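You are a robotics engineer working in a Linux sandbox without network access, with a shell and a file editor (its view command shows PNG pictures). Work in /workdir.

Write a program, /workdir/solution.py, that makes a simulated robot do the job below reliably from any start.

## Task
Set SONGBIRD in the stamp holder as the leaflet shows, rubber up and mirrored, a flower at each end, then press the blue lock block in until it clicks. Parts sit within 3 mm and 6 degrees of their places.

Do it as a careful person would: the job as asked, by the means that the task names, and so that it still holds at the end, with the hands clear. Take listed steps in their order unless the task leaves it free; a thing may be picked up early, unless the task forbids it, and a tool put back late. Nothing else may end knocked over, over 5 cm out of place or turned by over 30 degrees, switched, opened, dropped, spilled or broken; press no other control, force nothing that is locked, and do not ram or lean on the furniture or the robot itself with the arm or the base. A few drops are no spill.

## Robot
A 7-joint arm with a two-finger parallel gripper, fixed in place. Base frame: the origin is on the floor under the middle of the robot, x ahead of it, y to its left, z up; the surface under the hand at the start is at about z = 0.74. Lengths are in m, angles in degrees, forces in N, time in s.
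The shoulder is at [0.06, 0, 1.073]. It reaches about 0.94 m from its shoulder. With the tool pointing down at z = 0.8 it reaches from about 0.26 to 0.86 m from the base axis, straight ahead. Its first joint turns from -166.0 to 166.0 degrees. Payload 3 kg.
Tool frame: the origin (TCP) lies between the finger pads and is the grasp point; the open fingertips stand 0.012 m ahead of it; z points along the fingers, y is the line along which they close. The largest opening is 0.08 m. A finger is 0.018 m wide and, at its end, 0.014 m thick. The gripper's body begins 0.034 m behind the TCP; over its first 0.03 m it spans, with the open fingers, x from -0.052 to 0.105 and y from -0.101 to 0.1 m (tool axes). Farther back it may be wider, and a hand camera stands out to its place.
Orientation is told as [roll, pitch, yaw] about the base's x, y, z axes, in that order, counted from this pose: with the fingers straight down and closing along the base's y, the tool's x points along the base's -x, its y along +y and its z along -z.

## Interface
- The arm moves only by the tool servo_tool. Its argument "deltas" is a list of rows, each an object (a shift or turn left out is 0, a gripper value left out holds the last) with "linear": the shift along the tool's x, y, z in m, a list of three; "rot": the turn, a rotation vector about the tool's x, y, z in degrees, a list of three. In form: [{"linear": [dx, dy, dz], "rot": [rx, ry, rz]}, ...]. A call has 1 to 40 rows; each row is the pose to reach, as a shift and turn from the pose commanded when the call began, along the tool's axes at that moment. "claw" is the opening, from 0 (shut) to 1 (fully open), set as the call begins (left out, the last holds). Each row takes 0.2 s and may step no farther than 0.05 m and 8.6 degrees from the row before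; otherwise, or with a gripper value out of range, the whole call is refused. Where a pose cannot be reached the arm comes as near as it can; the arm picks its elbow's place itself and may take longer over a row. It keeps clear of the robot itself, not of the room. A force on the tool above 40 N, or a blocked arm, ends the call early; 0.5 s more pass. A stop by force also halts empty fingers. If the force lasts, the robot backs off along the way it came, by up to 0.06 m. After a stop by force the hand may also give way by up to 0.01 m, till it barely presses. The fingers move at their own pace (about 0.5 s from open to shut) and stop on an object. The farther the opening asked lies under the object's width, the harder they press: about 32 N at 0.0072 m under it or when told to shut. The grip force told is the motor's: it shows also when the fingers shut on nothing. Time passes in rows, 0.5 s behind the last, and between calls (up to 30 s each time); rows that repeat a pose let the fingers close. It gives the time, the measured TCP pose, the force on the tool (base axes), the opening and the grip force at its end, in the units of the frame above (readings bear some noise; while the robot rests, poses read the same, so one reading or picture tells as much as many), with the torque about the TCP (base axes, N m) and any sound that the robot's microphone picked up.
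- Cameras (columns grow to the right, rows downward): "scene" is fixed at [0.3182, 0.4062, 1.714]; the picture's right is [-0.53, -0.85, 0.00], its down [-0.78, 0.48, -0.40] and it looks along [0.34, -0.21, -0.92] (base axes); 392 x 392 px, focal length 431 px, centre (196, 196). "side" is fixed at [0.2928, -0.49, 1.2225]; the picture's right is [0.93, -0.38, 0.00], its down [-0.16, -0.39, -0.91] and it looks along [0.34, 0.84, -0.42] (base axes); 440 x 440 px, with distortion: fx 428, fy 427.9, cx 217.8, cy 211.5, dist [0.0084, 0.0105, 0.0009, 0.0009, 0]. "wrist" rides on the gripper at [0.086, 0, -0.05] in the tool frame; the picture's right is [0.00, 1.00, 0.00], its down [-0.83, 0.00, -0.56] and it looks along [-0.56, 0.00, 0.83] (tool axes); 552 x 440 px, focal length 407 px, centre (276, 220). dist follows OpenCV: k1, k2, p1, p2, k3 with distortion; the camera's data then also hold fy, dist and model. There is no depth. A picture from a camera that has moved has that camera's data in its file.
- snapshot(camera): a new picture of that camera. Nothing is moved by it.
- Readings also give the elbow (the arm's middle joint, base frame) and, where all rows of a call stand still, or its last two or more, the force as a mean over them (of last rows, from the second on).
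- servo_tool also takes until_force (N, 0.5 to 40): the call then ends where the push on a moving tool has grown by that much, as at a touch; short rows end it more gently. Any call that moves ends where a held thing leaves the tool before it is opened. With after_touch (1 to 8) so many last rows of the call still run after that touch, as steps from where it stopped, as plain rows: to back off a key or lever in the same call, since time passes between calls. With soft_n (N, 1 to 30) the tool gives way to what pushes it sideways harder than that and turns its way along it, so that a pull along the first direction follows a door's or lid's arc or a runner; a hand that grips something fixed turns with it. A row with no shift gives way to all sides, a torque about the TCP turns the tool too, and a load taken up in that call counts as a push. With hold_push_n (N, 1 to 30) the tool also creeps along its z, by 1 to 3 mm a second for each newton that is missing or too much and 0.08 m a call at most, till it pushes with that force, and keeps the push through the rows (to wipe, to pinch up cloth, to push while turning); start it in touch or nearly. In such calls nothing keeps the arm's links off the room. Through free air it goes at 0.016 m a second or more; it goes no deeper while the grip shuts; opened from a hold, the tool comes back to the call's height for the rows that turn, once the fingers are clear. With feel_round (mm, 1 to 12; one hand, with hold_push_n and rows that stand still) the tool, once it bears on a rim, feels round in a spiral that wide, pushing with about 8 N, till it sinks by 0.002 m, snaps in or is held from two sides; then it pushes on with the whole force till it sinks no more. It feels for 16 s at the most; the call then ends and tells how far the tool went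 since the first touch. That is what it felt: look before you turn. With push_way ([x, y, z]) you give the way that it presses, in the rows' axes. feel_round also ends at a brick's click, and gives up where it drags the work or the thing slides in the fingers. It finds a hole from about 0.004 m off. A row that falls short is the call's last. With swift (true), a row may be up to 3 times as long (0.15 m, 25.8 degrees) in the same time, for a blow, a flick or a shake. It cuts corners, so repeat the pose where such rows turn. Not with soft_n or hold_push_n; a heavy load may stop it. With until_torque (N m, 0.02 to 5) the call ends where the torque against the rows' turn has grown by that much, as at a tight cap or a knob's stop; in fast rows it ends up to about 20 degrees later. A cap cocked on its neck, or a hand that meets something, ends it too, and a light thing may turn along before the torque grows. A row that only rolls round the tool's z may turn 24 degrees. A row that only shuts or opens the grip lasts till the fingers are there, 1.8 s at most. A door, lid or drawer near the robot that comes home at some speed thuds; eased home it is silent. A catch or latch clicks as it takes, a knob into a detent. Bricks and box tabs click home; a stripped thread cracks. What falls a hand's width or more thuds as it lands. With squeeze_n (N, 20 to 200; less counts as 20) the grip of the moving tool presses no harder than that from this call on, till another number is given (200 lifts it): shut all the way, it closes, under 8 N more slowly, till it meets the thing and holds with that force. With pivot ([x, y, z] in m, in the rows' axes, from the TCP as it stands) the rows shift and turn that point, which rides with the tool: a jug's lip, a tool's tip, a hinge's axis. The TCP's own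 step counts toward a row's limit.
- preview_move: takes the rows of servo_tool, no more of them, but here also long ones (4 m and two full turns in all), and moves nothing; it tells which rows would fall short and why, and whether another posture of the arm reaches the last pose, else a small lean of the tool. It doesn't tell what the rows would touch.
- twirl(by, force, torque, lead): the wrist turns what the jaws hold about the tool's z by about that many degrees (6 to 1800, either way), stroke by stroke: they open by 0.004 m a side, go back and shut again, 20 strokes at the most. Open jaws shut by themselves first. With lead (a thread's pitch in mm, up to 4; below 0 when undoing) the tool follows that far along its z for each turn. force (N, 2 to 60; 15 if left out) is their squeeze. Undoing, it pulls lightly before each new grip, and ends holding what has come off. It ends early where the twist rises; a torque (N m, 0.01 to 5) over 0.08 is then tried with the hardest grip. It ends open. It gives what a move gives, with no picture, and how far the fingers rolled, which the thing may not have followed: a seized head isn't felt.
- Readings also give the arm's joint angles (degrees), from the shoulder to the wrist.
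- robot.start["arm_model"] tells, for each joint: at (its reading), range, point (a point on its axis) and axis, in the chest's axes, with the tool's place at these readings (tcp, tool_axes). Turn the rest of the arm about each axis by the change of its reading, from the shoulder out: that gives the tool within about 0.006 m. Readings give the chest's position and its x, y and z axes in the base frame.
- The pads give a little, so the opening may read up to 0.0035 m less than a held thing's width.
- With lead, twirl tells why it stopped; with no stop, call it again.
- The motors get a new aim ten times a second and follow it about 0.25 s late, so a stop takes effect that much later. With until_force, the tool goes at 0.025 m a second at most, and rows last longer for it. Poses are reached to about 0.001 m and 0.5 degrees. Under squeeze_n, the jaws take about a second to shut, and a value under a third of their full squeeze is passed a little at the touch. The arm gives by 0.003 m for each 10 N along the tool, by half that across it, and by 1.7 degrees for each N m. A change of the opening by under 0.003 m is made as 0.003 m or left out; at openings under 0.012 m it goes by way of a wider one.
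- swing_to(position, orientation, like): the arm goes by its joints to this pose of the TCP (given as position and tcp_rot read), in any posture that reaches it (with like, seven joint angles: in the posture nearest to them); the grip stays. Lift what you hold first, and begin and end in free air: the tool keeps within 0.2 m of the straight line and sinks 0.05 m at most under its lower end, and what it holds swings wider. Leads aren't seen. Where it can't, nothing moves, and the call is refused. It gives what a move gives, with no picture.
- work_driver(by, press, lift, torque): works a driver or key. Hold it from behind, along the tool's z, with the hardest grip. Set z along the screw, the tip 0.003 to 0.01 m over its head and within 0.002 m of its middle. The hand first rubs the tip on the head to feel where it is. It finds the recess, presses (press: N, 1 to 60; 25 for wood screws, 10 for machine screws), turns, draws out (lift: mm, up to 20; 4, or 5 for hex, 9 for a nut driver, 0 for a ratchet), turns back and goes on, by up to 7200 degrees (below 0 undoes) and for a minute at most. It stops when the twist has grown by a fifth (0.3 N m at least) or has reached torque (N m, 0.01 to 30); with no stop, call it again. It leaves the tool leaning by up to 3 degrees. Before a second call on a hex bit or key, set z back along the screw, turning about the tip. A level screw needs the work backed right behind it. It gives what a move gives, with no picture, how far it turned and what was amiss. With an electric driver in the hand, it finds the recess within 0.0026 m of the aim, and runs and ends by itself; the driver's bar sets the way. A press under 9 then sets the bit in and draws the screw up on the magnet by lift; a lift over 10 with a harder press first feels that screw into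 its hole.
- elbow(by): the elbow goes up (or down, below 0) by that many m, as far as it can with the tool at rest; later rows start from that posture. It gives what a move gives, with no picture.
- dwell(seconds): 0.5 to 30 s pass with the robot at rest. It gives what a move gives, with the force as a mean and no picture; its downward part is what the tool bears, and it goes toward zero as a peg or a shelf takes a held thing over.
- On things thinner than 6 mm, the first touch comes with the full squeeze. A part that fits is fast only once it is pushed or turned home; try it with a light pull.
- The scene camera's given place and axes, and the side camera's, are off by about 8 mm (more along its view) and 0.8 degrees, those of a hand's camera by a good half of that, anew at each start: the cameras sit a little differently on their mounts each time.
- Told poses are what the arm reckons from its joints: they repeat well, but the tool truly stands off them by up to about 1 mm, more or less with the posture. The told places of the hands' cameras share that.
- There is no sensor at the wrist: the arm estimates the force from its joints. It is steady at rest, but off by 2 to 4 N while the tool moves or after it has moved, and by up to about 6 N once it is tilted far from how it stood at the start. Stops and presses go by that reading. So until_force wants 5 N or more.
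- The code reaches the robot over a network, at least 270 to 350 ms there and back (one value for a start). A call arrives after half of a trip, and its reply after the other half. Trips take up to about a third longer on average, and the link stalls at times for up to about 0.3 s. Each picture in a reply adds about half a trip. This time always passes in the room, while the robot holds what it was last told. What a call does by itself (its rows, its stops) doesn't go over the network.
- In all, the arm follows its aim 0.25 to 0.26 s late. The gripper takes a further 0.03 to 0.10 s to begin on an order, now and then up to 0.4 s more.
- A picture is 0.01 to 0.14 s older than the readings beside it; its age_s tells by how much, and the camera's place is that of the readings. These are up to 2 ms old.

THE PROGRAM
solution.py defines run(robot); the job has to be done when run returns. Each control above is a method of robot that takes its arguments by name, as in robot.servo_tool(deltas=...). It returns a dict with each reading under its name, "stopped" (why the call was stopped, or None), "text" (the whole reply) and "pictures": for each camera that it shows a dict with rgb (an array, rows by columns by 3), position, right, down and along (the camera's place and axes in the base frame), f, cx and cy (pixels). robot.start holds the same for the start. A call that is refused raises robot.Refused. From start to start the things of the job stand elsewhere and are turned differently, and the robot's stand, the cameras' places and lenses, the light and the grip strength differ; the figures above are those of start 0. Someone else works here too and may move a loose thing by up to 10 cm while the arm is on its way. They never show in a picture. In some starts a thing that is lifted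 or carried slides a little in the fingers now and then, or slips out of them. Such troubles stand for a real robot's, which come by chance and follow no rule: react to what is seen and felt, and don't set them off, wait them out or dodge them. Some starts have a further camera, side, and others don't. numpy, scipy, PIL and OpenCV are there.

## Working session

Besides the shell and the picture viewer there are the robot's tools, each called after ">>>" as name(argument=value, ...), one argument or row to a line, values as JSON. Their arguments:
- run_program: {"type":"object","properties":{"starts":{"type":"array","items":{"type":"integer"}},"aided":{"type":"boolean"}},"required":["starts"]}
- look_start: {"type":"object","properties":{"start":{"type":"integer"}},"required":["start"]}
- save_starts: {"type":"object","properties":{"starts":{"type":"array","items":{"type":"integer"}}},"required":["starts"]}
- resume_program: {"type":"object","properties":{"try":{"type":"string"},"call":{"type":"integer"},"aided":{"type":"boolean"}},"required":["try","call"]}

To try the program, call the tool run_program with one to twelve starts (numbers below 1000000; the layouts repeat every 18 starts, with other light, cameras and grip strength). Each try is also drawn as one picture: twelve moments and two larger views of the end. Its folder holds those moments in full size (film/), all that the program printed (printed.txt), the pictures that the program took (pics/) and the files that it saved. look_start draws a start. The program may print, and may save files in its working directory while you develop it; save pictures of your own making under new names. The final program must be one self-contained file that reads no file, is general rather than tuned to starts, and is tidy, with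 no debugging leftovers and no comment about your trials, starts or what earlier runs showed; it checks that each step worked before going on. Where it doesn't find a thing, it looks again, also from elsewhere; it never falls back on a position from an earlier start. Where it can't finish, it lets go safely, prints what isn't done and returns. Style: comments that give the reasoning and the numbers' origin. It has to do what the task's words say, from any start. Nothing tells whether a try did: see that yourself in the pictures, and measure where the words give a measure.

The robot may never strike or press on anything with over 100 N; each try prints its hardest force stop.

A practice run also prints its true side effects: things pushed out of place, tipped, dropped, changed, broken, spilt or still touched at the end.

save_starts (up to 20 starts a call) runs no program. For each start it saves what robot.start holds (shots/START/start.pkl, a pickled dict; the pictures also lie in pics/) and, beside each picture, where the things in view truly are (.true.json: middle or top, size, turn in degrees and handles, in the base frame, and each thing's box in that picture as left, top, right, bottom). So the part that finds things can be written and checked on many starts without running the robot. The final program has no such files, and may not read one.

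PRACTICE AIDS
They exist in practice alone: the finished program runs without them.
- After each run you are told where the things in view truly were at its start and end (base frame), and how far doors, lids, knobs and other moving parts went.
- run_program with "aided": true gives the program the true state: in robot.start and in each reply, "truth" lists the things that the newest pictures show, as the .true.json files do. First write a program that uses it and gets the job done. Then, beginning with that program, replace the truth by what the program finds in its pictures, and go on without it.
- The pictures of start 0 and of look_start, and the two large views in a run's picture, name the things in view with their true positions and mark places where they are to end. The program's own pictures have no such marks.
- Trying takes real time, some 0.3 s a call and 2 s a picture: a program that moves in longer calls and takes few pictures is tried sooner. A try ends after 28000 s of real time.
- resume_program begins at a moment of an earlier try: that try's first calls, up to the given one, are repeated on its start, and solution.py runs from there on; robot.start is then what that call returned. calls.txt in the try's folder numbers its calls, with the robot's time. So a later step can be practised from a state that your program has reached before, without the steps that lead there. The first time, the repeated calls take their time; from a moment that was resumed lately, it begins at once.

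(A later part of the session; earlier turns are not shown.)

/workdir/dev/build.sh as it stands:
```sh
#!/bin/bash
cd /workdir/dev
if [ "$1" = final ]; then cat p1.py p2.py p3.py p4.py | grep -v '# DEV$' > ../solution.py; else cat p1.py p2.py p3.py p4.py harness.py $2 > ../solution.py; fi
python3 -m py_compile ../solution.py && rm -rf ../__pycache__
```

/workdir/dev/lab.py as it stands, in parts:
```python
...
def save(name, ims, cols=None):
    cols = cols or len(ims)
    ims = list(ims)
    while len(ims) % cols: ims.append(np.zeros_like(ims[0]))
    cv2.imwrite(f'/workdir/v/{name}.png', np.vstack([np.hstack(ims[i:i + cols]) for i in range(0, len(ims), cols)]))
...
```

View /workdir/runs/027_start1012/film.png

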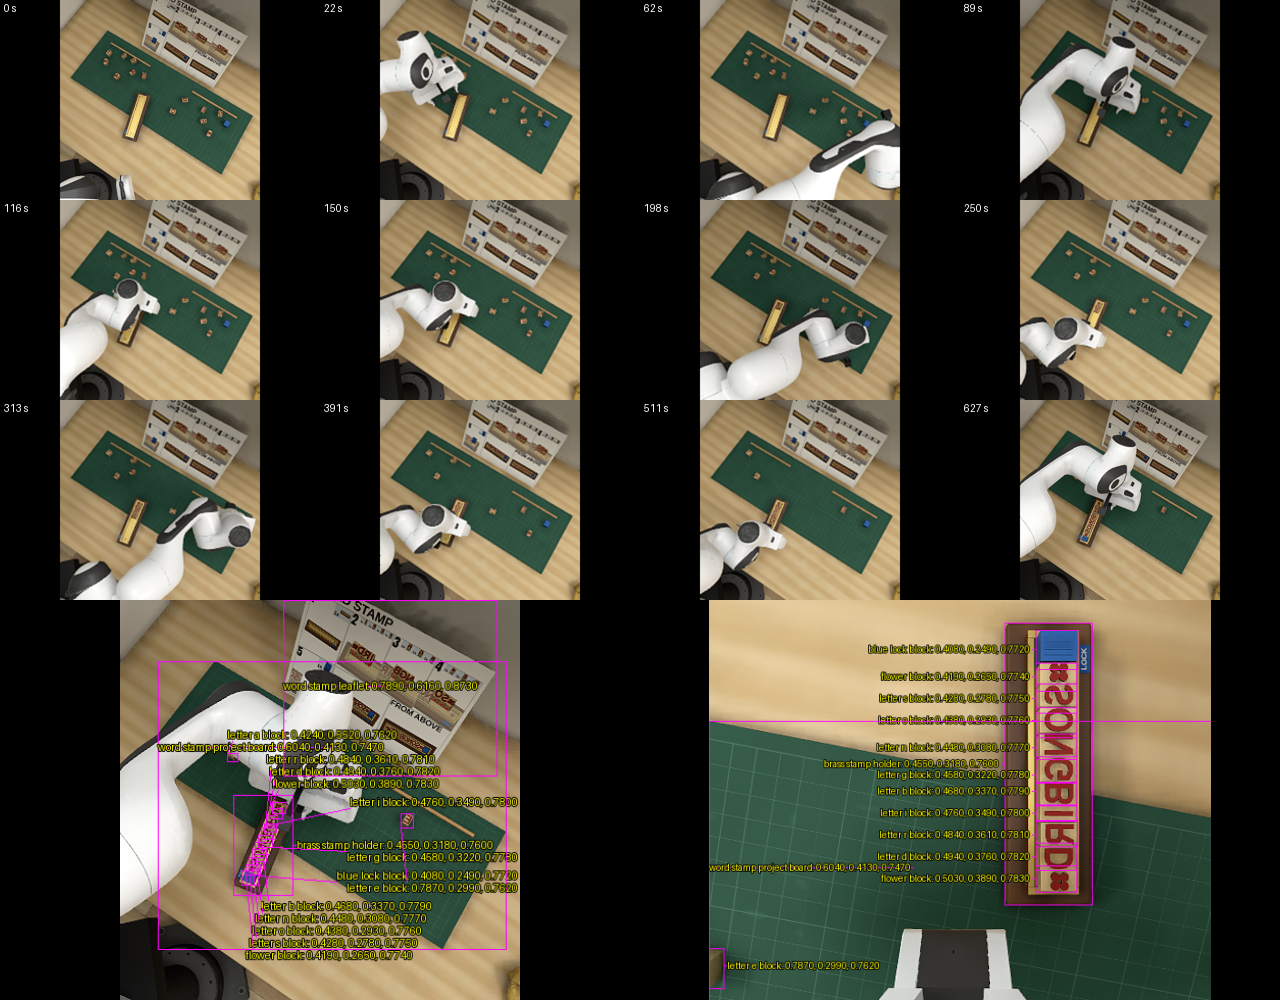

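```bash
cd /workdir/runs/027_start1012; ls . film; head -c 1500 calls.txt
```

```text
.:
calls.txt
film
film.png
pics
printed.txt
solution.py

film:
00_0s.png
01_22s.png
02_62s.png
03_89s.png
04_116s.png
05_150s.png
06_198s.png
07_250s.png
08_313s.png
09_391s.png
10_511s.png
11_627s.png
1 0.2 s snapshot
2 3.7 s servo_tool
3 4.0 s snapshot
4 8.5 s servo_tool
5 8.8 s snapshot
6 11.9 s servo_tool
7 12.2 s snapshot
8 15.7 s servo_tool
9 16.1 s snapshot
10 17.6 s elbow
11 18.7 s elbow
12 21.9 s servo_tool
13 22.3 s snapshot
14 23.7 s elbow
15 24.8 s elbow
16 27.9 s servo_tool
17 28.2 s snapshot
18 29.6 s elbow
19 30.7 s elbow
20 32.7 s servo_tool
21 33.1 s snapshot
22 34.5 s elbow
23 35.7 s elbow
24 42.7 s servo_tool
25 43.0 s snapshot
26 44.6 s elbow
27 50.9 s servo_tool
28 51.2 s snapshot
29 53.6 s servo_tool
30 54.0 s snapshot
31 62.0 s servo_tool
32 62.4 s snapshot
33 71.7 s servo_tool
34 72.0 s snapshot
35 73.6 s servo_tool
36 75.8 s servo_tool
37 77.3 s servo_tool
38 81.1 s servo_tool
39 83.5 s servo_tool
40 85.0 s servo_tool
41 86.6 s servo_tool
42 88.8 s servo_tool
43 89.2 s snapshot
44 91.2 s servo_tool
45 91.5 s snapshot
46 95.7 s servo_tool
47 96.1 s snapshot
48 97.8 s servo_tool
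49 100.2 s servo_tool
50 101.6 s servo_tool
51 103.5 s servo_tool
52 103.8 s snapshot
53 108.9 s servo_tool
54 109.2 s snapshot
55 111.5 s servo_tool
56 111.9 s snapshot
57 113.4 s servo_tool
58 116.2 s servo_tool
59 118.2 s servo_tool
60 118.6 s snapshot
61 120.4 s servo_tool
62 121.8 s servo_tool
63 123.3 s servo_tool
64 125.3 s servo_tool
65 125.7 s snapshot
66 127.9 s servo_tool
67 128.2 s snapshot
68 133.0 s servo_tool
69 133.3 s snapshot
70 135.0 s servo_tool
71 137.4 s servo_tool
72 138.9 s servo_tool
73 140.7 s servo_tool
74 141.0 s snapshot
75 142.9 s elbow
76 146.9 s
```

```bash
cd /workdir/runs/027_start1012; ls pics | grep png | sed -n 14,50p | tr '\n' ' '; sed -n 76,125p calls.txt | tr '\n' ';'; ls /workdir/v | head -80 | tr '\n' ' '
```

```text
037_wrist.png 040_wrist.png 043_wrist.png 055_wrist.png 057_wrist.png 060_wrist.png 066_wrist.png 069_wrist.png 071_wrist.png 076_wrist.png 082_wrist.png 084_wrist.png 087_wrist.png 093_wrist.png 096_wrist.png 099_wrist.png 103_wrist.png 109_wrist.png 111_wrist.png 114_wrist.png 122_wrist.png 124_wrist.png 127_wrist.png 129_wrist.png 135_wrist.png 138_wrist.png 140_wrist.png 144_wrist.png 150_wrist.png 152_wrist.png 154_wrist.png 157_wrist.png 162_wrist.png 165_wrist.png 167_wrist.png 171_wrist.png 177_wrist.png 76 146.9 s servo_tool;77 147.2 s snapshot;78 149.5 s servo_tool;79 149.9 s snapshot;80 151.4 s servo_tool;81 154.2 s servo_tool;82 156.2 s servo_tool;83 156.6 s snapshot;84 158.5 s servo_tool;85 159.9 s servo_tool;86 161.4 s servo_tool;87 163.4 s servo_tool;88 163.8 s snapshot;89 166.0 s servo_tool;90 166.3 s snapshot;91 169.4 s servo_tool;92 169.8 s snapshot;93 171.5 s servo_tool;94 174.0 s servo_tool;95 175.4 s servo_tool;96 176.8 s servo_tool;97 178.5 s servo_tool;98 184.3 s servo_tool;99 184.7 s snapshot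;100 187.7 s servo_tool;101 188.1 s snapshot;102 190.1 s servo_tool;103 190.4 s snapshot;104 196.3 s servo_tool;105 196.6 s snapshot;106 198.4 s servo_tool;107 200.8 s servo_tool;108 202.2 s servo_tool;109 204.1 s servo_tool;110 204.4 s snapshot;111 209.1 s servo_tool;112 209.5 s snapshot;113 211.6 s servo_tool;114 211.9 s snapshot;115 213.4 s servo_tool;116 216.2 s servo_tool;117 218.5 s servo_tool;118 218.8 s snapshot;119 220.7 s servo_tool;120 222.2 s servo_tool;121 223.6 s servo_tool;122 225.7 s servo_tool;123 226.0 s snapshot;124 228.0 s servo_tool;125 228.3 s snapshot;a.png b.png holder_end.png holder_lock.png holder_lock2.png holder_top.png leaf1.png leaf2.png left.png left2.png lock.png m.png right.png s0_scene.png s0_side.png s0_wrist.png scenes_a.png scenes_b.png sides_a.png truths.txt wrists_a.png 
```

```bash
cd /workdir/runs/027_start1012; python3 - <<'EOF'
from PIL import Image, ImageDraw
names = ['084','087','093','096','099','103']
ims = [Image.open(f'pics/{n}_wrist.png').convert('RGB') for n in names]
W,H = ims[0].size
o = Image.new('RGB', (3*W, 2*H))
for i,(im,n) in enumerate(zip(ims,names)):
    ImageDraw.Draw(im).text((5,5), n, fill='yellow'); o.paste(im, (i%3*W, i//3*H))
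o.resize((1380, int(2*H*1380/(3*W)))).save('/workdir/v/a.png')
EOF
```

```text
(no output)
```

View /workdir/v/a.png

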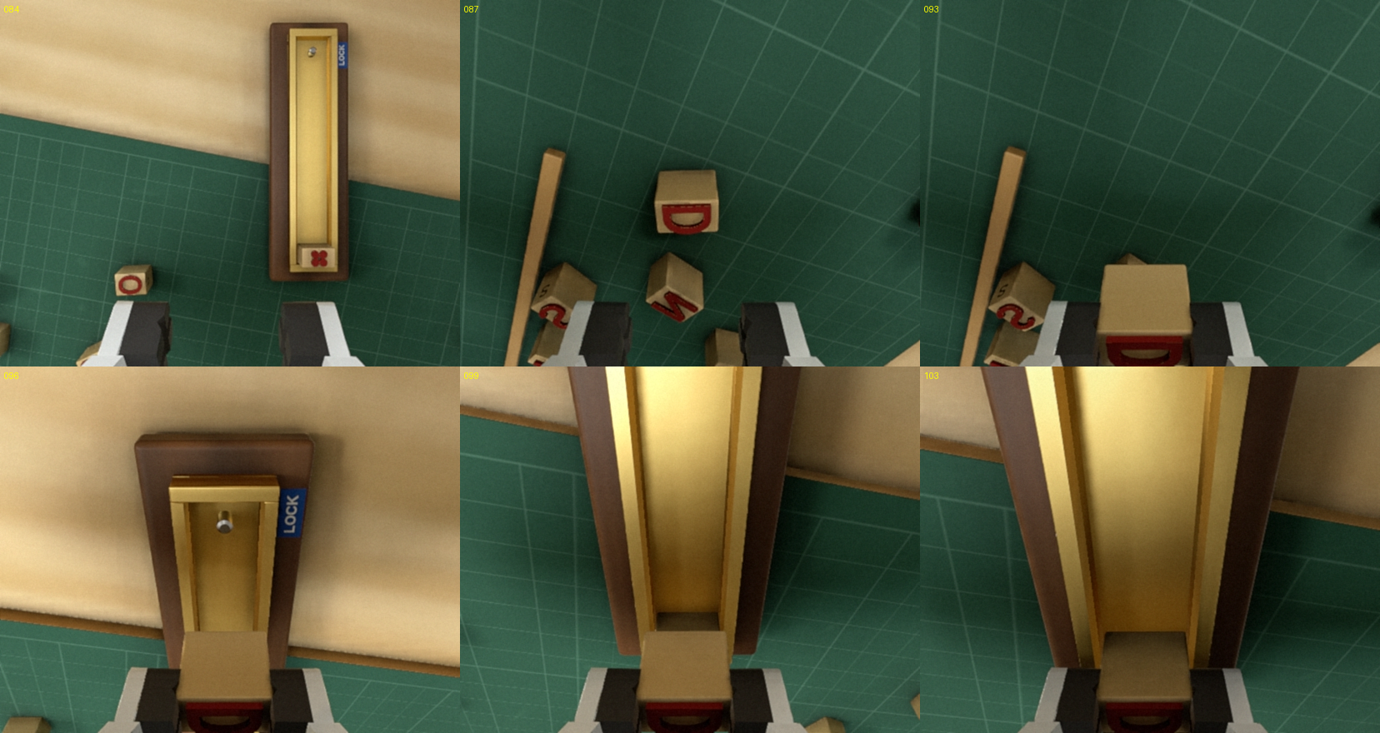

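View /workdir/v/leaf2.png

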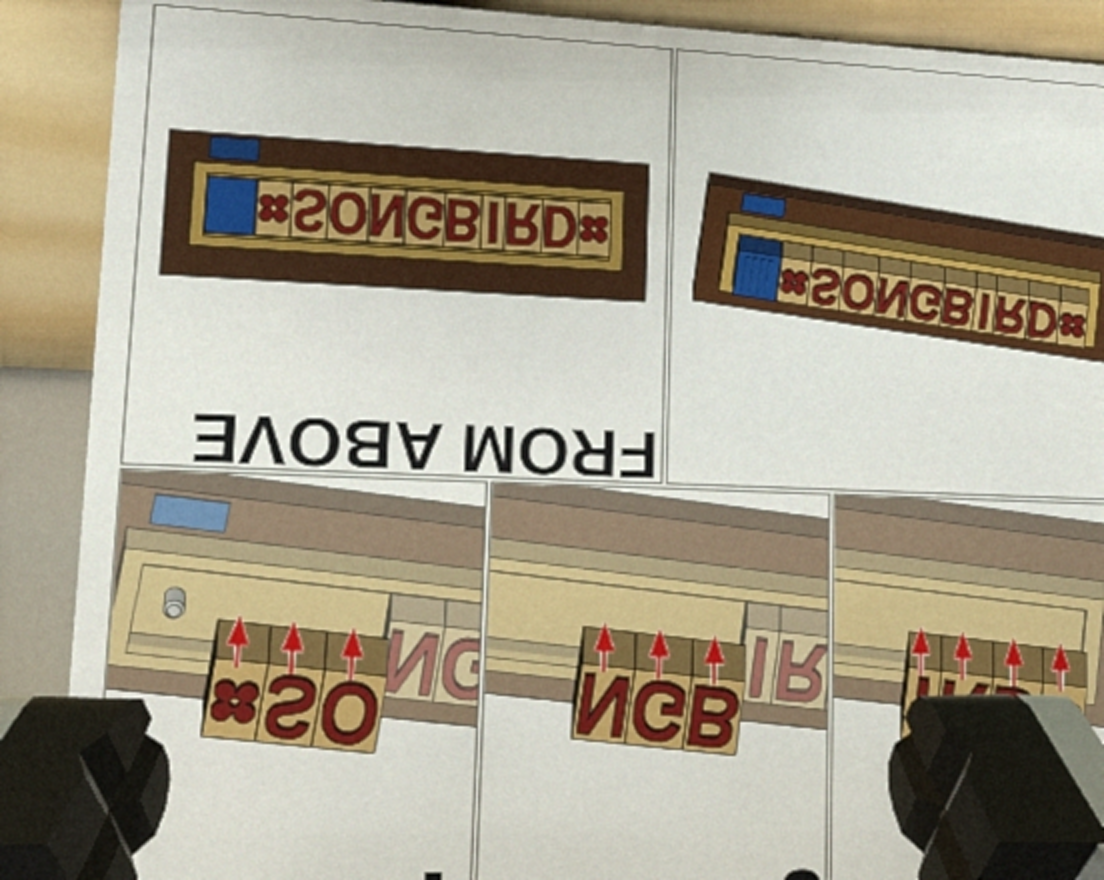

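```bash
cd /workdir/runs/027_start1012; python3 - <<'EOF'
from PIL import Image, ImageDraw
names = ['111','114','122','124','127','129']
ims = [Image.open(f'pics/{n}_wrist.png').convert('RGB') for n in names]
W,H = ims[0].size
o = Image.new('RGB', (3*W, 2*H))
for i,(im,n) in enumerate(zip(ims,names)):
    ImageDraw.Draw(im).text((5,5), n, fill='yellow'); o.paste(im, (i%3*W, i//3*H))
o.resize((1380, int(2*H*1380/(3*W)))).save('/workdir/v/a.png')
EOF
```

```text
(no output)
```

View /workdir/v/a.png

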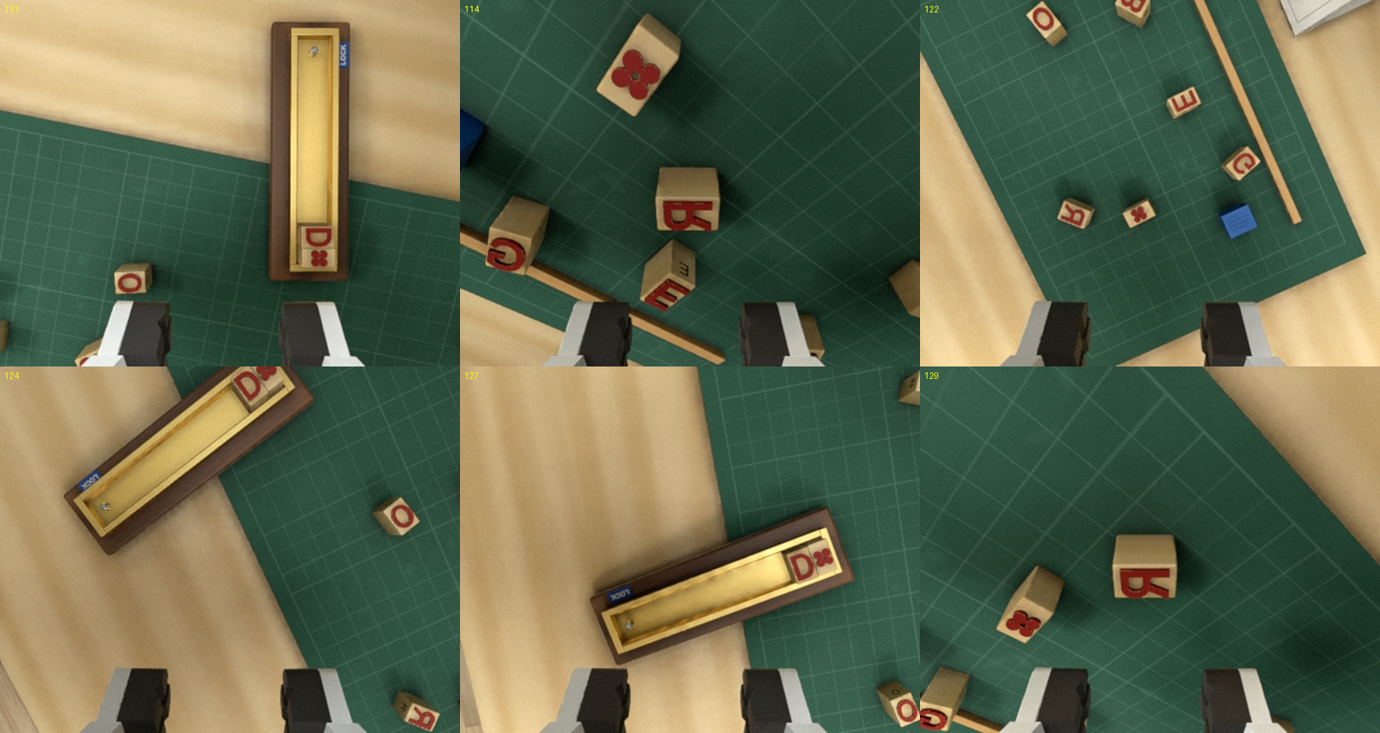

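>>> run_program(
  starts=[1020,1021,1022,1023,1024,1025,52741,308116,77777,640213,913570,24680],
  aided=false,
)

```text
start 1020: the program ran to its end; ended at 635 s after 371 calls; force stops 0; side effects: none; picture: runs/028_start1020/film.png
truly, at the start (base frame, m): brass stamp holder middle [0.52, 0.146, 0.762], turned 87.0 degrees; flower block middle [0.632, 0.46, 0.762], turned -92.0 degrees; letter d block middle [0.794, 0.247, 0.762], turned 105.0 degrees; letter r block middle [0.648, -0.068, 0.762], turned -17.0 degrees; letter i block middle [0.732, 0.441, 0.762], turned 145.0 degrees; letter b block middle [0.682, 0.003, 0.762], turned -79.0 degrees; letter g block middle [0.688, -0.158, 0.762], turned 128.0 degrees; letter n block middle [0.66, 0.34, 0.762], turned -134.0 degrees; letter o block middle [0.637, 0.01, 0.762], turned -88.0 degrees; letter s block middle [0.787, 0.36, 0.762], turned -96.0 degrees; flower block middle [0.639, -0.11, 0.762], turned -87.0 degrees; blue lock block middle [0.753, -0.24, 0.761], turned -119.0 degrees; word stamp project board middle [0.665, 0.175, 0.747], turned -89.0 degrees; letter e block middle [0.718, -0.034, 0.762], turned -88.0 degrees
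truly, at the end (base frame, m): brass stamp holder middle [0.52, 0.146, 0.762], turned 87.0 degrees; flower block middle [0.513, 0.059, 0.779], turned -93.0 degrees; letter d block middle [0.515, 0.076, 0.779], turned 87.0 degrees; letter r block middle [0.515, 0.093, 0.779], turned 87.0 degrees; letter i block middle [0.516, 0.108, 0.779], turned 87.0 degrees; letter b block middle [0.517, 0.122, 0.779], turned 87.0 degrees; letter g block middle [0.518, 0.139, 0.779], turned 87.0 degrees; letter n block middle [0.519, 0.158, 0.779], turned 87.0 degrees; letter o block middle [0.52, 0.175, 0.779], turned 87.0 degrees; letter s block middle [0.521, 0.193, 0.779], turned 87.0 degrees; flower block middle [0.521, 0.209, 0.779], turned -93.0 degrees; blue lock block middle [0.523, 0.228, 0.779], turned -93.0 degrees; word stamp project board middle [0.665, 0.175, 0.747], turned -89.0 degrees; letter a block middle [0.633, 0.4, 0.762], turned -89.0 degrees; letter e block middle [0.718, -0.034, 0.762], turned -88.0 degrees; word stamp leaflet middle [0.943, 0.17, 0.873], turned -90.0 degrees
flower is not where it was
Done: SONGBIRD is set and the lock block has clicked.

start 1021: the program ran to its end; ended at 556 s after 335 calls; force stops 0; side effects: none; picture: runs/028_start1021/film.png
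truly, at the start (base frame, m): brass stamp holder middle [0.446, 0.433, 0.763], turned -38.0 degrees; flower block middle [0.31, 0.67, 0.762], turned -48.0 degrees; letter d block middle [0.52, 0.605, 0.762], turned -77.0 degrees; letter r block middle [0.685, 0.309, 0.762], turned -9.0 degrees; letter i block middle [0.441, 0.792, 0.762], turned -126.0 degrees; letter b block middle [0.65, 0.436, 0.762], turned -18.0 degrees; letter g block middle [0.777, 0.299, 0.762], turned -149.0 degrees; letter n block middle [0.443, 0.548, 0.762], turned -148.0 degrees; letter o block middle [0.631, 0.373, 0.762], turned 56.0 degrees; letter s block middle [0.487, 0.721, 0.762], turned -63.0 degrees; flower block middle [0.735, 0.213, 0.762], turned -97.0 degrees; blue lock block middle [0.808, 0.255, 0.761], turned -168.0 degrees
truly, at the end (base frame, m): brass stamp holder middle [0.446, 0.434, 0.763], turned -38.0 degrees; flower block middle [0.497, 0.395, 0.78], turned -38.0 degrees; letter d block middle [0.392, 0.476, 0.78], turned -38.0 degrees; letter r block middle [0.405, 0.466, 0.78], turned -38.0 degrees; letter i block middle [0.417, 0.457, 0.78], turned -38.0 degrees; letter b block middle [0.428, 0.448, 0.78], turned -38.0 degrees; letter g block middle [0.442, 0.438, 0.78], turned -38.0 degrees; letter n block middle [0.456, 0.426, 0.78], turned -38.0 degrees; letter o block middle [0.47, 0.415, 0.78], turned -38.0 degrees; letter s block middle [0.484, 0.405, 0.78], turned -38.0 degrees; flower block middle [0.378, 0.487, 0.78], turned -38.0 degrees; blue lock block middle [0.512, 0.383, 0.779], turned 142.0 degrees; word stamp project board middle [0.533, 0.49, 0.747], turned -45.0 degrees; letter a block middle [0.352, 0.628, 0.762], turned -45.0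 degrees; letter t block middle [0.335, 0.759, 0.762], turned -49.0 degrees; letter e block middle [0.716, 0.377, 0.762], turned -44.0 degrees
Done: SONGBIRD is set and the lock block has clicked.

start 1022: the program ran to its end; ended at 547 s after 320 calls; force stops 0; side effects: none; picture: runs/028_start1022/film.png
truly, at the start (base frame, m): brass stamp holder middle [0.548, 0.158, 0.763], turned 124.0 degrees; flower block middle [0.641, 0.462, 0.762], turned -95.0 degrees; letter d block middle [0.794, 0.348, 0.762], turned 97.0 degrees; letter r block middle [0.639, -0.053, 0.762], turned -173.0 degrees; letter i block middle [0.717, 0.424, 0.762], turned -86.0 degrees; letter b block middle [0.744, 0.06, 0.762], turned -10.0 degrees; letter g block middle [0.708, -0.145, 0.762], turned 80.0 degrees; letter n block middle [0.672, 0.265, 0.762], turned 20.0 degrees; letter o block middle [0.67, 0.008, 0.762], turned -156.0 degrees; letter s block middle [0.719, 0.385, 0.762], turned -96.0 degrees; flower block middle [0.656, -0.133, 0.762], turned -124.0 degrees; blue lock block middle [0.759, -0.233, 0.761], turned -143.0 degrees; letter e block middle [0.708, -0.035, 0.762], turned -91.0 degrees; word stamp project board middle [0.663, 0.176, 0.747], turned -92.0 degrees
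truly, at the end (base frame, m): brass stamp holder middle [0.578, 0.158, 0.763], turned 124.0 degrees; flower block middle [0.542, 0.211, 0.78], turned -56.0 degrees; letter d block middle [0.617, 0.099, 0.78], turned 124.0 degrees; letter r block middle [0.608, 0.114, 0.78], turned 124.0 degrees; letter i block middle [0.599, 0.127, 0.78], turned 124.0 degrees; letter b block middle [0.592, 0.139, 0.78], turned 124.0 degrees; letter g block middle [0.581, 0.153, 0.78], turned 124.0 degrees; letter n block middle [0.571, 0.168, 0.78], turned 124.0 degrees; letter o block middle [0.562, 0.183, 0.78], turned 124.0 degrees; letter s block middle [0.552, 0.198, 0.78], turned 124.0 degrees; flower block middle [0.627, 0.086, 0.78], turned -56.0 degrees; blue lock block middle [0.532, 0.227, 0.779], turned 124.0 degrees; word stamp project board middle [0.663, 0.177, 0.747], turned -92.0 degrees; letter e block middle [0.708, -0.035, 0.762], turned -91.0 degrees; word stamp leaflet middle [0.946, 0.207, 0.873], turned -89.0 degrees; letter a block middle [0.639, 0.402, 0.762], turned -92.0 degrees
Done: SONGBIRD is set and the lock block has clicked.

start 1023: the program ran to its end; ended at 532 s after 304 calls; force stops 0; side effects: none; picture: runs/028_start1023/film.png
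truly, at the start (base frame, m): brass stamp holder middle [0.666, 0.125, 0.763], turned 179.0 degrees; flower block middle [0.693, 0.355, 0.762], turned -93.0 degrees; letter d block middle [0.751, 0.201, 0.762], turned -101.0 degrees; letter r block middle [0.687, -0.17, 0.762], turned -107.0 degrees; letter i block middle [0.807, 0.318, 0.762], turned -14.0 degrees; letter b block middle [0.781, -0.042, 0.762], turned -165.0 degrees; letter g block middle [0.733, -0.192, 0.762], turned -10.0 degrees; letter n block middle [0.684, 0.189, 0.762], turned 57.0 degrees; letter o block middle [0.693, -0.095, 0.762], turned -89.0 degrees; letter s block middle [0.773, 0.28, 0.762], turned -94.0 degrees; flower block middle [0.693, -0.215, 0.762], turned -88.0 degrees; blue lock block middle [0.796, -0.247, 0.761], turned -179.0 degrees
truly, at the end (base frame, m): brass stamp holder middle [0.666, 0.125, 0.763], turned 179.0 degrees; flower block middle [0.603, 0.126, 0.78], turned 179.0 degrees; letter d block middle [0.736, 0.124, 0.78], turned 179.0 degrees; letter r block middle [0.719, 0.125, 0.78], turned 179.0 degrees; letter i block middle [0.704, 0.125, 0.78], turned 179.0 degrees; letter b block middle [0.69, 0.125, 0.78], turned 179.0 degrees; letter g block middle [0.672, 0.125, 0.78], turned 179.0 degrees; letter n block middle [0.655, 0.126, 0.78], turned 179.0 degrees; letter o block middle [0.636, 0.125, 0.78], turned 179.0 degrees; letter s block middle [0.619, 0.126, 0.78], turned 179.0 degrees; flower block middle [0.753, 0.124, 0.78], turned 179.0 degrees; blue lock block middle [0.584, 0.126, 0.779], turned 179.0 degrees; word stamp project board middle [0.723, 0.07, 0.747], turned -90.0 degrees; letter e block middle [0.773, -0.14, 0.762], turned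 -89.0 degrees; word stamp leaflet middle [0.996, 0.101, 0.873], turned -91.0 degrees; letter a block middle [0.693, 0.295, 0.762], turned -90.0 degrees
Done: SONGBIRD is set and the lock block has clicked.

start 1024: the program ran to its end; ended at 611 s after 354 calls; force stops 0; side effects: none; picture: runs/028_start1024/film.png
truly, at the start (base frame, m): brass stamp holder middle [0.541, 0.244, 0.763], turned -111.0 degrees; flower block middle [0.656, 0.5, 0.762], turned 127.0 degrees; letter d block middle [0.769, 0.306, 0.762], turned -3.0 degrees; letter r block middle [0.636, -0.012, 0.762], turned -103.0 degrees; letter i block middle [0.785, 0.463, 0.762], turned 157.0 degrees; letter b block middle [0.663, 0.043, 0.762], turned 107.0 degrees; letter g block middle [0.676, -0.059, 0.762], turned -91.0 degrees; letter n block middle [0.656, 0.398, 0.762], turned 88.0 degrees; letter o block middle [0.647, 0.128, 0.762], turned -24.0 degrees; letter s block middle [0.711, 0.412, 0.762], turned -5.0 degrees; flower block middle [0.63, -0.081, 0.762], turned -97.0 degrees; blue lock block middle [0.707, -0.131, 0.761], turned -161.0 degrees; letter e block middle [0.679, 0.001, 0.762], turned -92.0 degrees
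truly, at the end (base frame, m): brass stamp holder middle [0.541, 0.244, 0.763], turned -111.0 degrees; flower block middle [0.518, 0.184, 0.78], turned 69.0 degrees; letter d block middle [0.566, 0.309, 0.78], turned -111.0 degrees; letter r block middle [0.56, 0.293, 0.78], turned -111.0 degrees; letter i block middle [0.555, 0.279, 0.78], turned -112.0 degrees; letter b block middle [0.55, 0.266, 0.78], turned -112.0 degrees; letter g block middle [0.543, 0.249, 0.78], turned -112.0 degrees; letter n block middle [0.537, 0.233, 0.78], turned -111.0 degrees; letter o block middle [0.531, 0.216, 0.78], turned -111.0 degrees; letter s block middle [0.524, 0.2, 0.78], turned -111.0 degrees; flower block middle [0.572, 0.325, 0.78], turned -111.0 degrees; blue lock block middle [0.512, 0.167, 0.779], turned -111.0 degrees; letter a block middle [0.62, 0.439, 0.762], turned -93.0 degrees; word stamp project board middle [0.639, 0.213, 0.747], turned -93.0 degrees; letter t block middle [0.705, 0.54, 0.762], turned -97.0 degrees; letter e block middle [0.679, 0.001, 0.762], turned -92.0 degrees
R is not where it was
Done: SONGBIRD is set and the lock block has clicked.

start 1025: the program ran to its end; ended at 609 s after 354 calls; force stops 0; side effects: none; picture: runs/028_start1025/film.png
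truly, at the start (base frame, m): brass stamp holder middle [0.557, 0.097, 0.763], turned 106.0 degrees; flower block middle [0.619, 0.397, 0.762], turned 164.0 degrees; letter d block middle [0.691, 0.222, 0.762], turned 78.0 degrees; letter r block middle [0.622, -0.125, 0.762], turned 1.0 degrees; letter i block middle [0.723, 0.39, 0.762], turned -87.0 degrees; letter b block middle [0.808, 0.001, 0.762], turned 81.0 degrees; letter g block middle [0.8, -0.16, 0.762], turned -82.0 degrees; letter n block middle [0.632, 0.24, 0.762], turned 1.0 degrees; letter o block middle [0.671, -0.022, 0.762], turned 5.0 degrees; letter s block middle [0.693, 0.329, 0.762], turned -150.0 degrees; flower block middle [0.622, -0.18, 0.762], turned -139.0 degrees; blue lock block middle [0.735, -0.285, 0.761], turned 35.0 degrees; yellow stamped t-shirt middle [0.54, -0.583, 0.77], its own corners (two of the hem, then the upper outer ends) [[0.505, -0.572, 0.742], [0.514, -0.514, 0.742], [0.495, -0.551, 0.763], [0.574, -0.583, 0.741]], the middle of its top edge [0.573, -0.52, 0.742], 21% lying open
truly, at the end (base frame, m): brass stamp holder middle [0.557, 0.097, 0.763], turned 106.0 degrees; flower block middle [0.54, 0.158, 0.78], turned 107.0 degrees; letter d block middle [0.577, 0.03, 0.78], turned 106.0 degrees; letter r block middle [0.572, 0.047, 0.78], turned 106.0 degrees; letter i block middle [0.568, 0.06, 0.78], turned 106.0 degrees; letter b block middle [0.564, 0.074, 0.78], turned 107.0 degrees; letter g block middle [0.559, 0.092, 0.78], turned 107.0 degrees; letter n block middle [0.554, 0.109, 0.78], turned 107.0 degrees; letter o block middle [0.549, 0.126, 0.78], turned 107.0 degrees; letter s block middle [0.544, 0.143, 0.78], turned 107.0 degrees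; flower block middle [0.581, 0.014, 0.78], turned -74.0 degrees; blue lock block middle [0.534, 0.177, 0.779], turned -74.0 degrees; word stamp project board middle [0.673, 0.12, 0.747], turned -90.0 degrees; letter e block middle [0.723, -0.09, 0.762], turned -89.0 degrees; letter a block middle [0.643, 0.345, 0.762], turned -90.0 degrees
S is not where it was
Done: SONGBIRD is set and the lock block has clicked.

start 52741: the program ran to its end; ended at 622 s after 351 calls; force stops 0; side effects: none; picture: runs/028_start52741/film.png
truly, at the start (base frame, m): brass stamp holder middle [0.586, 0.165, 0.762], turned 176.0 degrees; flower block middle [0.643, 0.455, 0.762], turned -93.0 degrees; letter d block middle [0.756, 0.329, 0.762], turned 133.0 degrees; letter r block middle [0.643, -0.055, 0.762], turned -91.0 degrees; letter i block middle [0.819, 0.431, 0.762], turned 31.0 degrees; letter b block middle [0.809, 0.008, 0.762], turned -82.0 degrees; letter g block middle [0.825, -0.12, 0.762], turned 99.0 degrees; letter n block middle [0.707, 0.276, 0.762], turned 53.0 degrees; letter o block middle [0.629, -0.016, 0.762], turned -63.0 degrees; letter s block middle [0.723, 0.38, 0.762], turned -94.0 degrees; flower block middle [0.629, -0.144, 0.762], turned 89.0 degrees; blue lock block middle [0.762, -0.247, 0.761], turned 74.0 degrees
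truly, at the end (base frame, m): brass stamp holder middle [0.625, 0.164, 0.763], turned 176.0 degrees; flower block middle [0.561, 0.169, 0.78], turned -4.0 degrees; letter d block middle [0.694, 0.159, 0.78], turned 176.0 degrees; letter r block middle [0.677, 0.161, 0.78], turned 176.0 degrees; letter i block middle [0.662, 0.162, 0.78], turned 176.0 degrees; letter b block middle [0.648, 0.162, 0.78], turned 176.0 degrees; letter g block middle [0.63, 0.164, 0.78], turned 176.0 degrees; letter n block middle [0.613, 0.165, 0.78], turned 176.0 degrees; letter o block middle [0.595, 0.167, 0.78], turned 176.0 degrees; letter s block middle [0.577, 0.168, 0.78], turned 176.0 degrees; flower block middle [0.711, 0.158, 0.78], turned 176.0 degrees; blue lock block middle [0.542, 0.17, 0.779], turned -4.0 degrees; word stamp project board middle [0.673, 0.17, 0.747], turned -90.0 degrees; letter e block middle [0.723, -0.04, 0.762], turned -89.0 degrees; word stamp leaflet middle [0.943, 0.17, 0.873], turned -90.0 degrees; letter a block middle [0.643, 0.395, 0.762], turned -90.0 degrees
Done: SONGBIRD is set and the lock block has clicked.

start 308116: the program ran to its end; ended at 551 s after 323 calls; force stops 0; side effects: none; picture: runs/028_start308116/film.png
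truly, at the start (base frame, m): brass stamp holder middle [0.536, 0.122, 0.763], turned -107.0 degrees; flower block middle [0.621, 0.428, 0.762], turned 10.0 degrees; letter d block middle [0.751, 0.255, 0.762], turned -85.0 degrees; letter r block middle [0.676, -0.108, 0.762], turned 3.0 degrees; letter i block middle [0.695, 0.407, 0.762], turned -150.0 degrees; letter b block middle [0.71, 0.04, 0.762], turned -26.0 degrees; letter g block middle [0.759, -0.151, 0.762], turned -152.0 degrees; letter n block middle [0.667, 0.235, 0.762], turned -153.0 degrees; letter o block middle [0.637, -0.071, 0.762], turned -170.0 degrees; letter s block middle [0.811, 0.301, 0.762], turned 4.0 degrees; flower block middle [0.622, -0.157, 0.762], turned 40.0 degrees; blue lock block middle [0.745, -0.201, 0.761], turned 44.0 degrees; letter a block middle [0.643, 0.345, 0.762], turned -90.0 degrees
truly, at the end (base frame, m): brass stamp holder middle [0.561, 0.121, 0.763], turned -107.0 degrees; flower block middle [0.586, 0.203, 0.78], turned 73.0 degrees; letter d block middle [0.581, 0.188, 0.78], turned -107.0 degrees; letter r block middle [0.576, 0.171, 0.78], turned -107.0 degrees; letter i block middle [0.572, 0.157, 0.78], turned -107.0 degrees; letter b block middle [0.568, 0.144, 0.78], turned -107.0 degrees; letter g block middle [0.563, 0.127, 0.78], turned -107.0 degrees; letter n block middle [0.557, 0.109, 0.78], turned -107.0 degrees; letter o block middle [0.552, 0.092, 0.78], turned -107.0 degrees; letter s block middle [0.547, 0.075, 0.78], turned -107.0 degrees; flower block middle [0.542, 0.06, 0.78], turned 73.0 degrees; blue lock block middle [0.536, 0.041, 0.779], turned 73.0 degrees; word stamp project board middle [0.673, 0.12, 0.747], turned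 -90.0 degrees; letter a block middle [0.643, 0.345, 0.762], turned -90.0 degrees; letter t block middle [0.723, 0.45, 0.762], turned -94.0 degrees; letter e block middle [0.723, -0.09, 0.762], turned -89.0 degrees
Done: SONGBIRD is set and the lock block has clicked.

start 77777: the program ran to its end; ended at 678 s after 396 calls; force stops 0; side effects: none; picture: runs/028_start77777/film.png
truly, at the start (base frame, m): brass stamp holder middle [0.557, 0.097, 0.763], turned 106.0 degrees; flower block middle [0.619, 0.397, 0.762], turned 164.0 degrees; letter d block middle [0.691, 0.222, 0.762], turned 78.0 degrees; letter r block middle [0.622, -0.125, 0.762], turned 1.0 degrees; letter i block middle [0.723, 0.39, 0.762], turned -87.0 degrees; letter b block middle [0.808, 0.001, 0.762], turned 81.0 degrees; letter g block middle [0.8, -0.16, 0.762], turned -82.0 degrees; letter n block middle [0.632, 0.24, 0.762], turned 1.0 degrees; letter o block middle [0.671, -0.022, 0.762], turned 5.0 degrees; letter s block middle [0.693, 0.329, 0.762], turned -150.0 degrees; flower block middle [0.622, -0.18, 0.762], turned -139.0 degrees; blue lock block middle [0.735, -0.285, 0.761], turned 35.0 degrees; word stamp project board middle [0.673, 0.12, 0.747], turned -90.0 degrees; letter a block middle [0.643, 0.345, 0.762], turned -90.0 degrees; letter e block middle [0.723, -0.09, 0.762], turned -89.0 degrees
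truly, at the end (base frame, m): brass stamp holder middle [0.558, 0.097, 0.763], turned 106.0 degrees; flower block middle [0.54, 0.157, 0.78], turned 107.0 degrees; letter d block middle [0.577, 0.03, 0.78], turned 106.0 degrees; letter r block middle [0.572, 0.047, 0.78], turned 106.0 degrees; letter i block middle [0.568, 0.06, 0.78], turned 106.0 degrees; letter b block middle [0.564, 0.074, 0.78], turned 106.0 degrees; letter g block middle [0.56, 0.091, 0.78], turned 106.0 degrees; letter n block middle [0.555, 0.108, 0.78], turned 106.0 degrees; letter o block middle [0.55, 0.125, 0.78], turned 107.0 degrees; letter s block middle [0.545, 0.141, 0.78], turned 107.0 degrees; flower block middle [0.582, 0.014, 0.78], turned -74.0 degrees; blue lock block middle [0.534, 0.177, 0.779], turned -73.0 degrees; word stamp project board middle [0.673, 0.12, 0.747], turned -90.0 degrees; letter e block middle [0.723, -0.09, 0.762], turned -89.0 degrees; letter a block middle [0.643, 0.345, 0.762], turned -90.0 degrees
I did not go in
G is not where it was
Done: SONGBIRD is set and the lock block has clicked.

start 640213: the program ran to its end; ended at 606 s after 346 calls; force stops 0; side effects: none; picture: runs/028_start640213/film.png
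truly, at the start (base frame, m): brass stamp holder middle [0.526, 0.237, 0.762], turned 11.0 degrees; flower block middle [0.654, 0.491, 0.762], turned -46.0 degrees; letter d block middle [0.747, 0.342, 0.762], turned -165.0 degrees; letter r block middle [0.623, 0.027, 0.762], turned 39.0 degrees; letter i block middle [0.723, 0.49, 0.762], turned -87.0 degrees; letter b block middle [0.761, 0.138, 0.762], turned -6.0 degrees; letter g block middle [0.813, -0.059, 0.762], turned 48.0 degrees; letter n block middle [0.678, 0.338, 0.762], turned -122.0 degrees; letter o block middle [0.644, 0.102, 0.762], turned -51.0 degrees; letter s block middle [0.748, 0.435, 0.762], turned -85.0 degrees; flower block middle [0.664, -0.044, 0.762], turned 34.0 degrees; blue lock block middle [0.741, -0.157, 0.761], turned 32.0 degrees; letter a block middle [0.643, 0.445, 0.762], turned -90.0 degrees; word stamp project board middle [0.673, 0.22, 0.747], turned -90.0 degrees
truly, at the end (base frame, m): brass stamp holder middle [0.55, 0.238, 0.762], turned 11.0 degrees; flower block middle [0.465, 0.221, 0.778], turned 11.0 degrees; letter d block middle [0.481, 0.224, 0.778], turned 11.0 degrees; letter r block middle [0.498, 0.227, 0.778], turned 11.0 degrees; letter i block middle [0.512, 0.23, 0.778], turned 10.0 degrees; letter b block middle [0.526, 0.233, 0.779], turned 10.0 degrees; letter g block middle [0.543, 0.236, 0.779], turned 10.0 degrees; letter n block middle [0.56, 0.24, 0.779], turned 10.0 degrees; letter o block middle [0.578, 0.243, 0.779], turned 11.0 degrees; letter s block middle [0.596, 0.247, 0.78], turned 11.0 degrees; flower block middle [0.611, 0.25, 0.78], turned 11.0 degrees; blue lock block middle [0.631, 0.254, 0.779], turned -169.0 degrees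; letter a block middle [0.643, 0.445, 0.762], turned -90.0 degrees; word stamp project board middle [0.673, 0.22, 0.747], turned -90.0 degrees; letter t block middle [0.723, 0.55, 0.762], turned -94.0 degrees
Done: SONGBIRD is set and the lock block has clicked.

start 913570: the program ran to its end; ended at 573 s after 340 calls; force stops 0; side effects: none; picture: runs/028_start913570/film.png
truly, at the start (base frame, m): brass stamp holder middle [0.541, 0.244, 0.763], turned -111.0 degrees; flower block middle [0.655, 0.5, 0.762], turned 127.0 degrees; letter d block middle [0.769, 0.306, 0.762], turned -3.0 degrees; letter r block middle [0.636, -0.012, 0.762], turned -103.0 degrees; letter i block middle [0.785, 0.464, 0.762], turned 157.0 degrees; letter b block middle [0.663, 0.043, 0.762], turned 107.0 degrees; letter g block middle [0.676, -0.059, 0.762], turned -91.0 degrees; letter n block middle [0.656, 0.398, 0.762], turned 88.0 degrees; letter o block middle [0.647, 0.128, 0.762], turned -24.0 degrees; letter s block middle [0.711, 0.412, 0.762], turned -5.0 degrees; flower block middle [0.63, -0.081, 0.762], turned -97.0 degrees; blue lock block middle [0.707, -0.13, 0.761], turned -161.0 degrees; yellow stamped t-shirt middle [0.539, -0.483, 0.77], its own corners (two of the hem, then the upper outer ends) [[0.505, -0.472, 0.742], [0.514, -0.414, 0.742], [0.495, -0.451, 0.763], [0.574, -0.483, 0.741]], the middle of its top edge [0.573, -0.42, 0.742], 21% lying open
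truly, at the end (base frame, m): brass stamp holder middle [0.541, 0.244, 0.763], turned -111.0 degrees; flower block middle [0.518, 0.185, 0.78], turned 69.0 degrees; letter d block middle [0.566, 0.31, 0.78], turned -111.0 degrees; letter r block middle [0.56, 0.293, 0.78], turned -111.0 degrees; letter i block middle [0.555, 0.279, 0.78], turned -111.0 degrees; letter b block middle [0.549, 0.266, 0.78], turned -111.0 degrees; letter g block middle [0.543, 0.25, 0.78], turned -111.0 degrees; letter n block middle [0.536, 0.233, 0.78], turned -111.0 degrees; letter o block middle [0.531, 0.216, 0.78], turned -111.0 degrees; letter s block middle [0.524, 0.2, 0.78], turned -111.0 degrees; flower block middle [0.572, 0.325, 0.78], turned -111.0 degrees; blue lock block middle [0.511, 0.167, 0.779], turned -111.0 degrees; letter a block middle [0.62, 0.44, 0.762], turned -93.0 degrees; word stamp project board middle [0.639, 0.213, 0.747], turned -93.0 degrees; letter t block middle [0.704, 0.541, 0.762], turned -97.0 degrees; letter e block middle [0.679, 0.001, 0.762], turned -92.0 degrees
Done: SONGBIRD is set and the lock block has clicked.

start 24680: the program ran to its end; ended at 576 s after 332 calls; force stops 0; side effects: none; picture: runs/028_start24680/film.png
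truly, at the start (base frame, m): brass stamp holder middle [0.463, 0.403, 0.763], turned 141.0 degrees; flower block middle [0.324, 0.683, 0.762], turned 115.0 degrees; letter d block middle [0.514, 0.554, 0.762], turned 48.0 degrees; letter r block middle [0.667, 0.301, 0.762], turned -46.0 degrees; letter i block middle [0.421, 0.766, 0.762], turned -128.0 degrees; letter b block middle [0.638, 0.475, 0.762], turned 65.0 degrees; letter g block middle [0.755, 0.326, 0.762], turned -43.0 degrees; letter n block middle [0.457, 0.56, 0.762], turned -25.0 degrees; letter o block middle [0.642, 0.357, 0.762], turned 23.0 degrees; letter s block middle [0.451, 0.673, 0.762], turned 96.0 degrees; flower block middle [0.719, 0.283, 0.762], turned -71.0 degrees; blue lock block middle [0.86, 0.278, 0.761], turned -110.0 degrees; letter a block middle [0.349, 0.621, 0.762], turned -45.0 degrees
truly, at the end (base frame, m): brass stamp holder middle [0.463, 0.403, 0.763], turned 141.0 degrees; flower block middle [0.414, 0.443, 0.78], turned 141.0 degrees; letter d block middle [0.518, 0.358, 0.78], turned 141.0 degrees; letter r block middle [0.504, 0.369, 0.78], turned 141.0 degrees; letter i block middle [0.493, 0.379, 0.78], turned 141.0 degrees; letter b block middle [0.482, 0.387, 0.78], turned 141.0 degrees; letter g block middle [0.468, 0.399, 0.78], turned 141.0 degrees; letter n block middle [0.453, 0.41, 0.78], turned 141.0 degrees; letter o block middle [0.44, 0.422, 0.78], turned 141.0 degrees; letter s block middle [0.426, 0.432, 0.78], turned 141.0 degrees; flower block middle [0.53, 0.348, 0.78], turned -39.0 degrees; blue lock block middle [0.399, 0.455, 0.779], turned 141.0 degrees; word stamp project board middle [0.529, 0.482, 0.747], turned -45.0 degrees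; letter e block middle [0.713, 0.368, 0.762], turned -44.0 degrees; word stamp leaflet middle [0.733, 0.679, 0.873], turned -45.0 degrees; letter a block middle [0.349, 0.621, 0.762], turned -45.0 degrees
Done: SONGBIRD is set and the lock block has clicked.
```

```bash
cd /workdir/runs/028_start77777; python3 - <<'EOF'
from PIL import Image, ImageDraw
import glob
fs = sorted(glob.glob('pics/*_wrist.png'))
print(len(fs))
fs = fs[30:66]
o = Image.new('RGB', (6*230, 6*183))
for i,f in enumerate(fs):
    im = Image.open(f).convert('RGB').resize((230,183))
    ImageDraw.Draw(im).text((5,5), f[5:8], fill='yellow'); o.paste(im, (i%6*230, i//6*183))
o.save('/workdir/v/a.png')
EOF
```

```text
118
```

View /workdir/v/a.png

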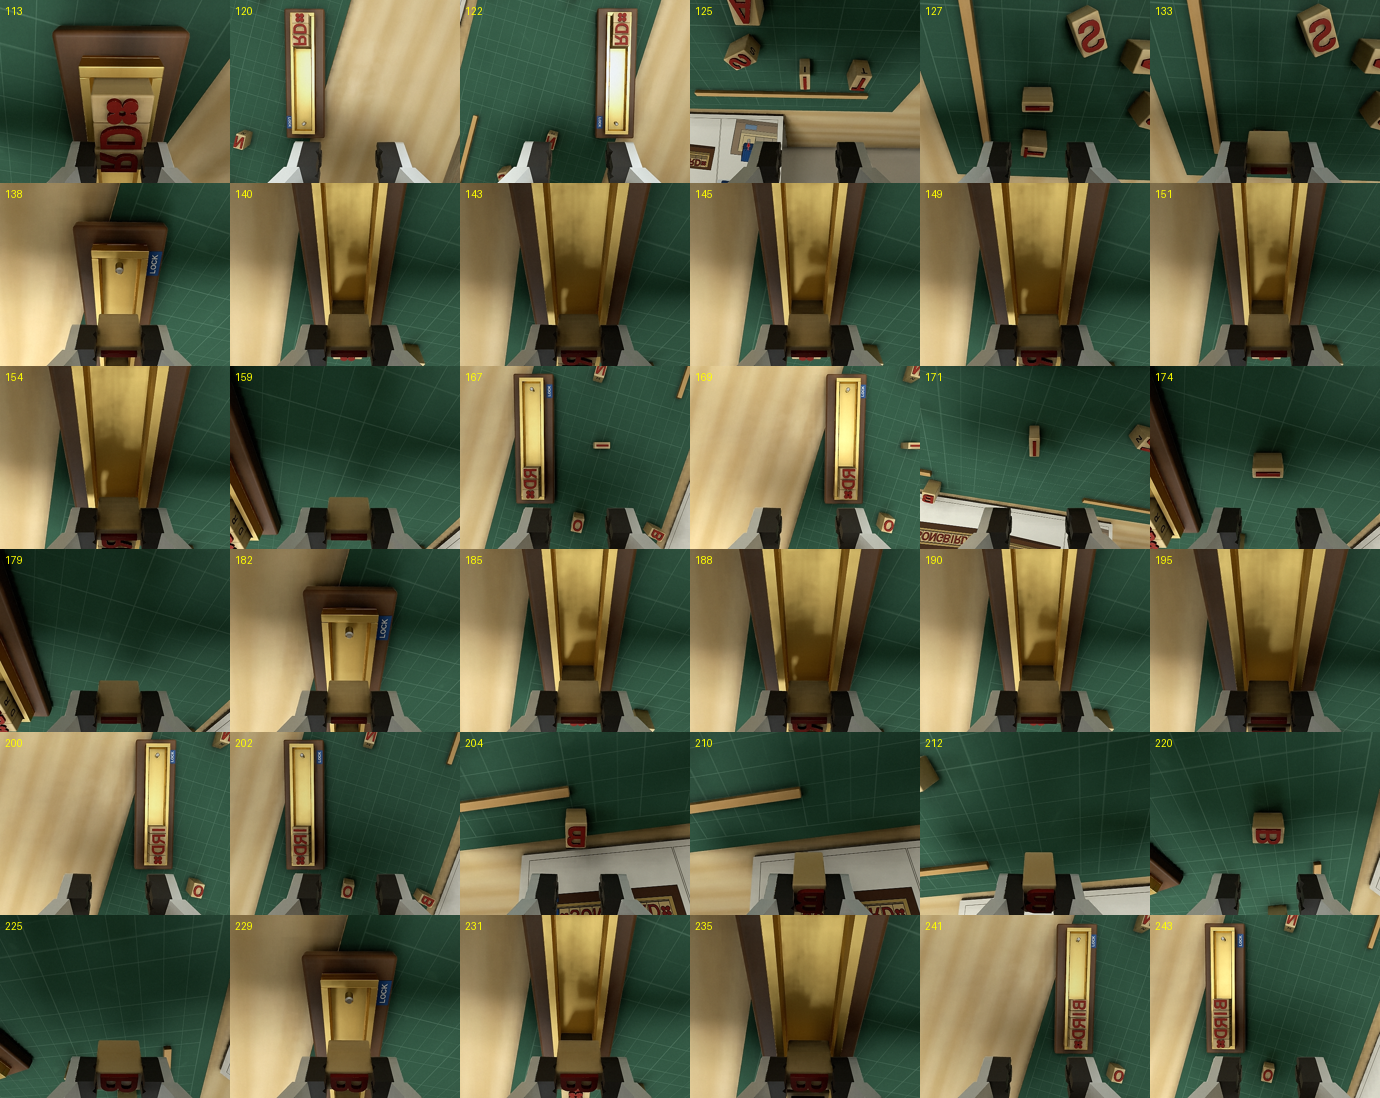

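```bash
cd /workdir/dev; cp ../solution.py final_v1.py; ./build.sh dev
```

```text
(no output)
```

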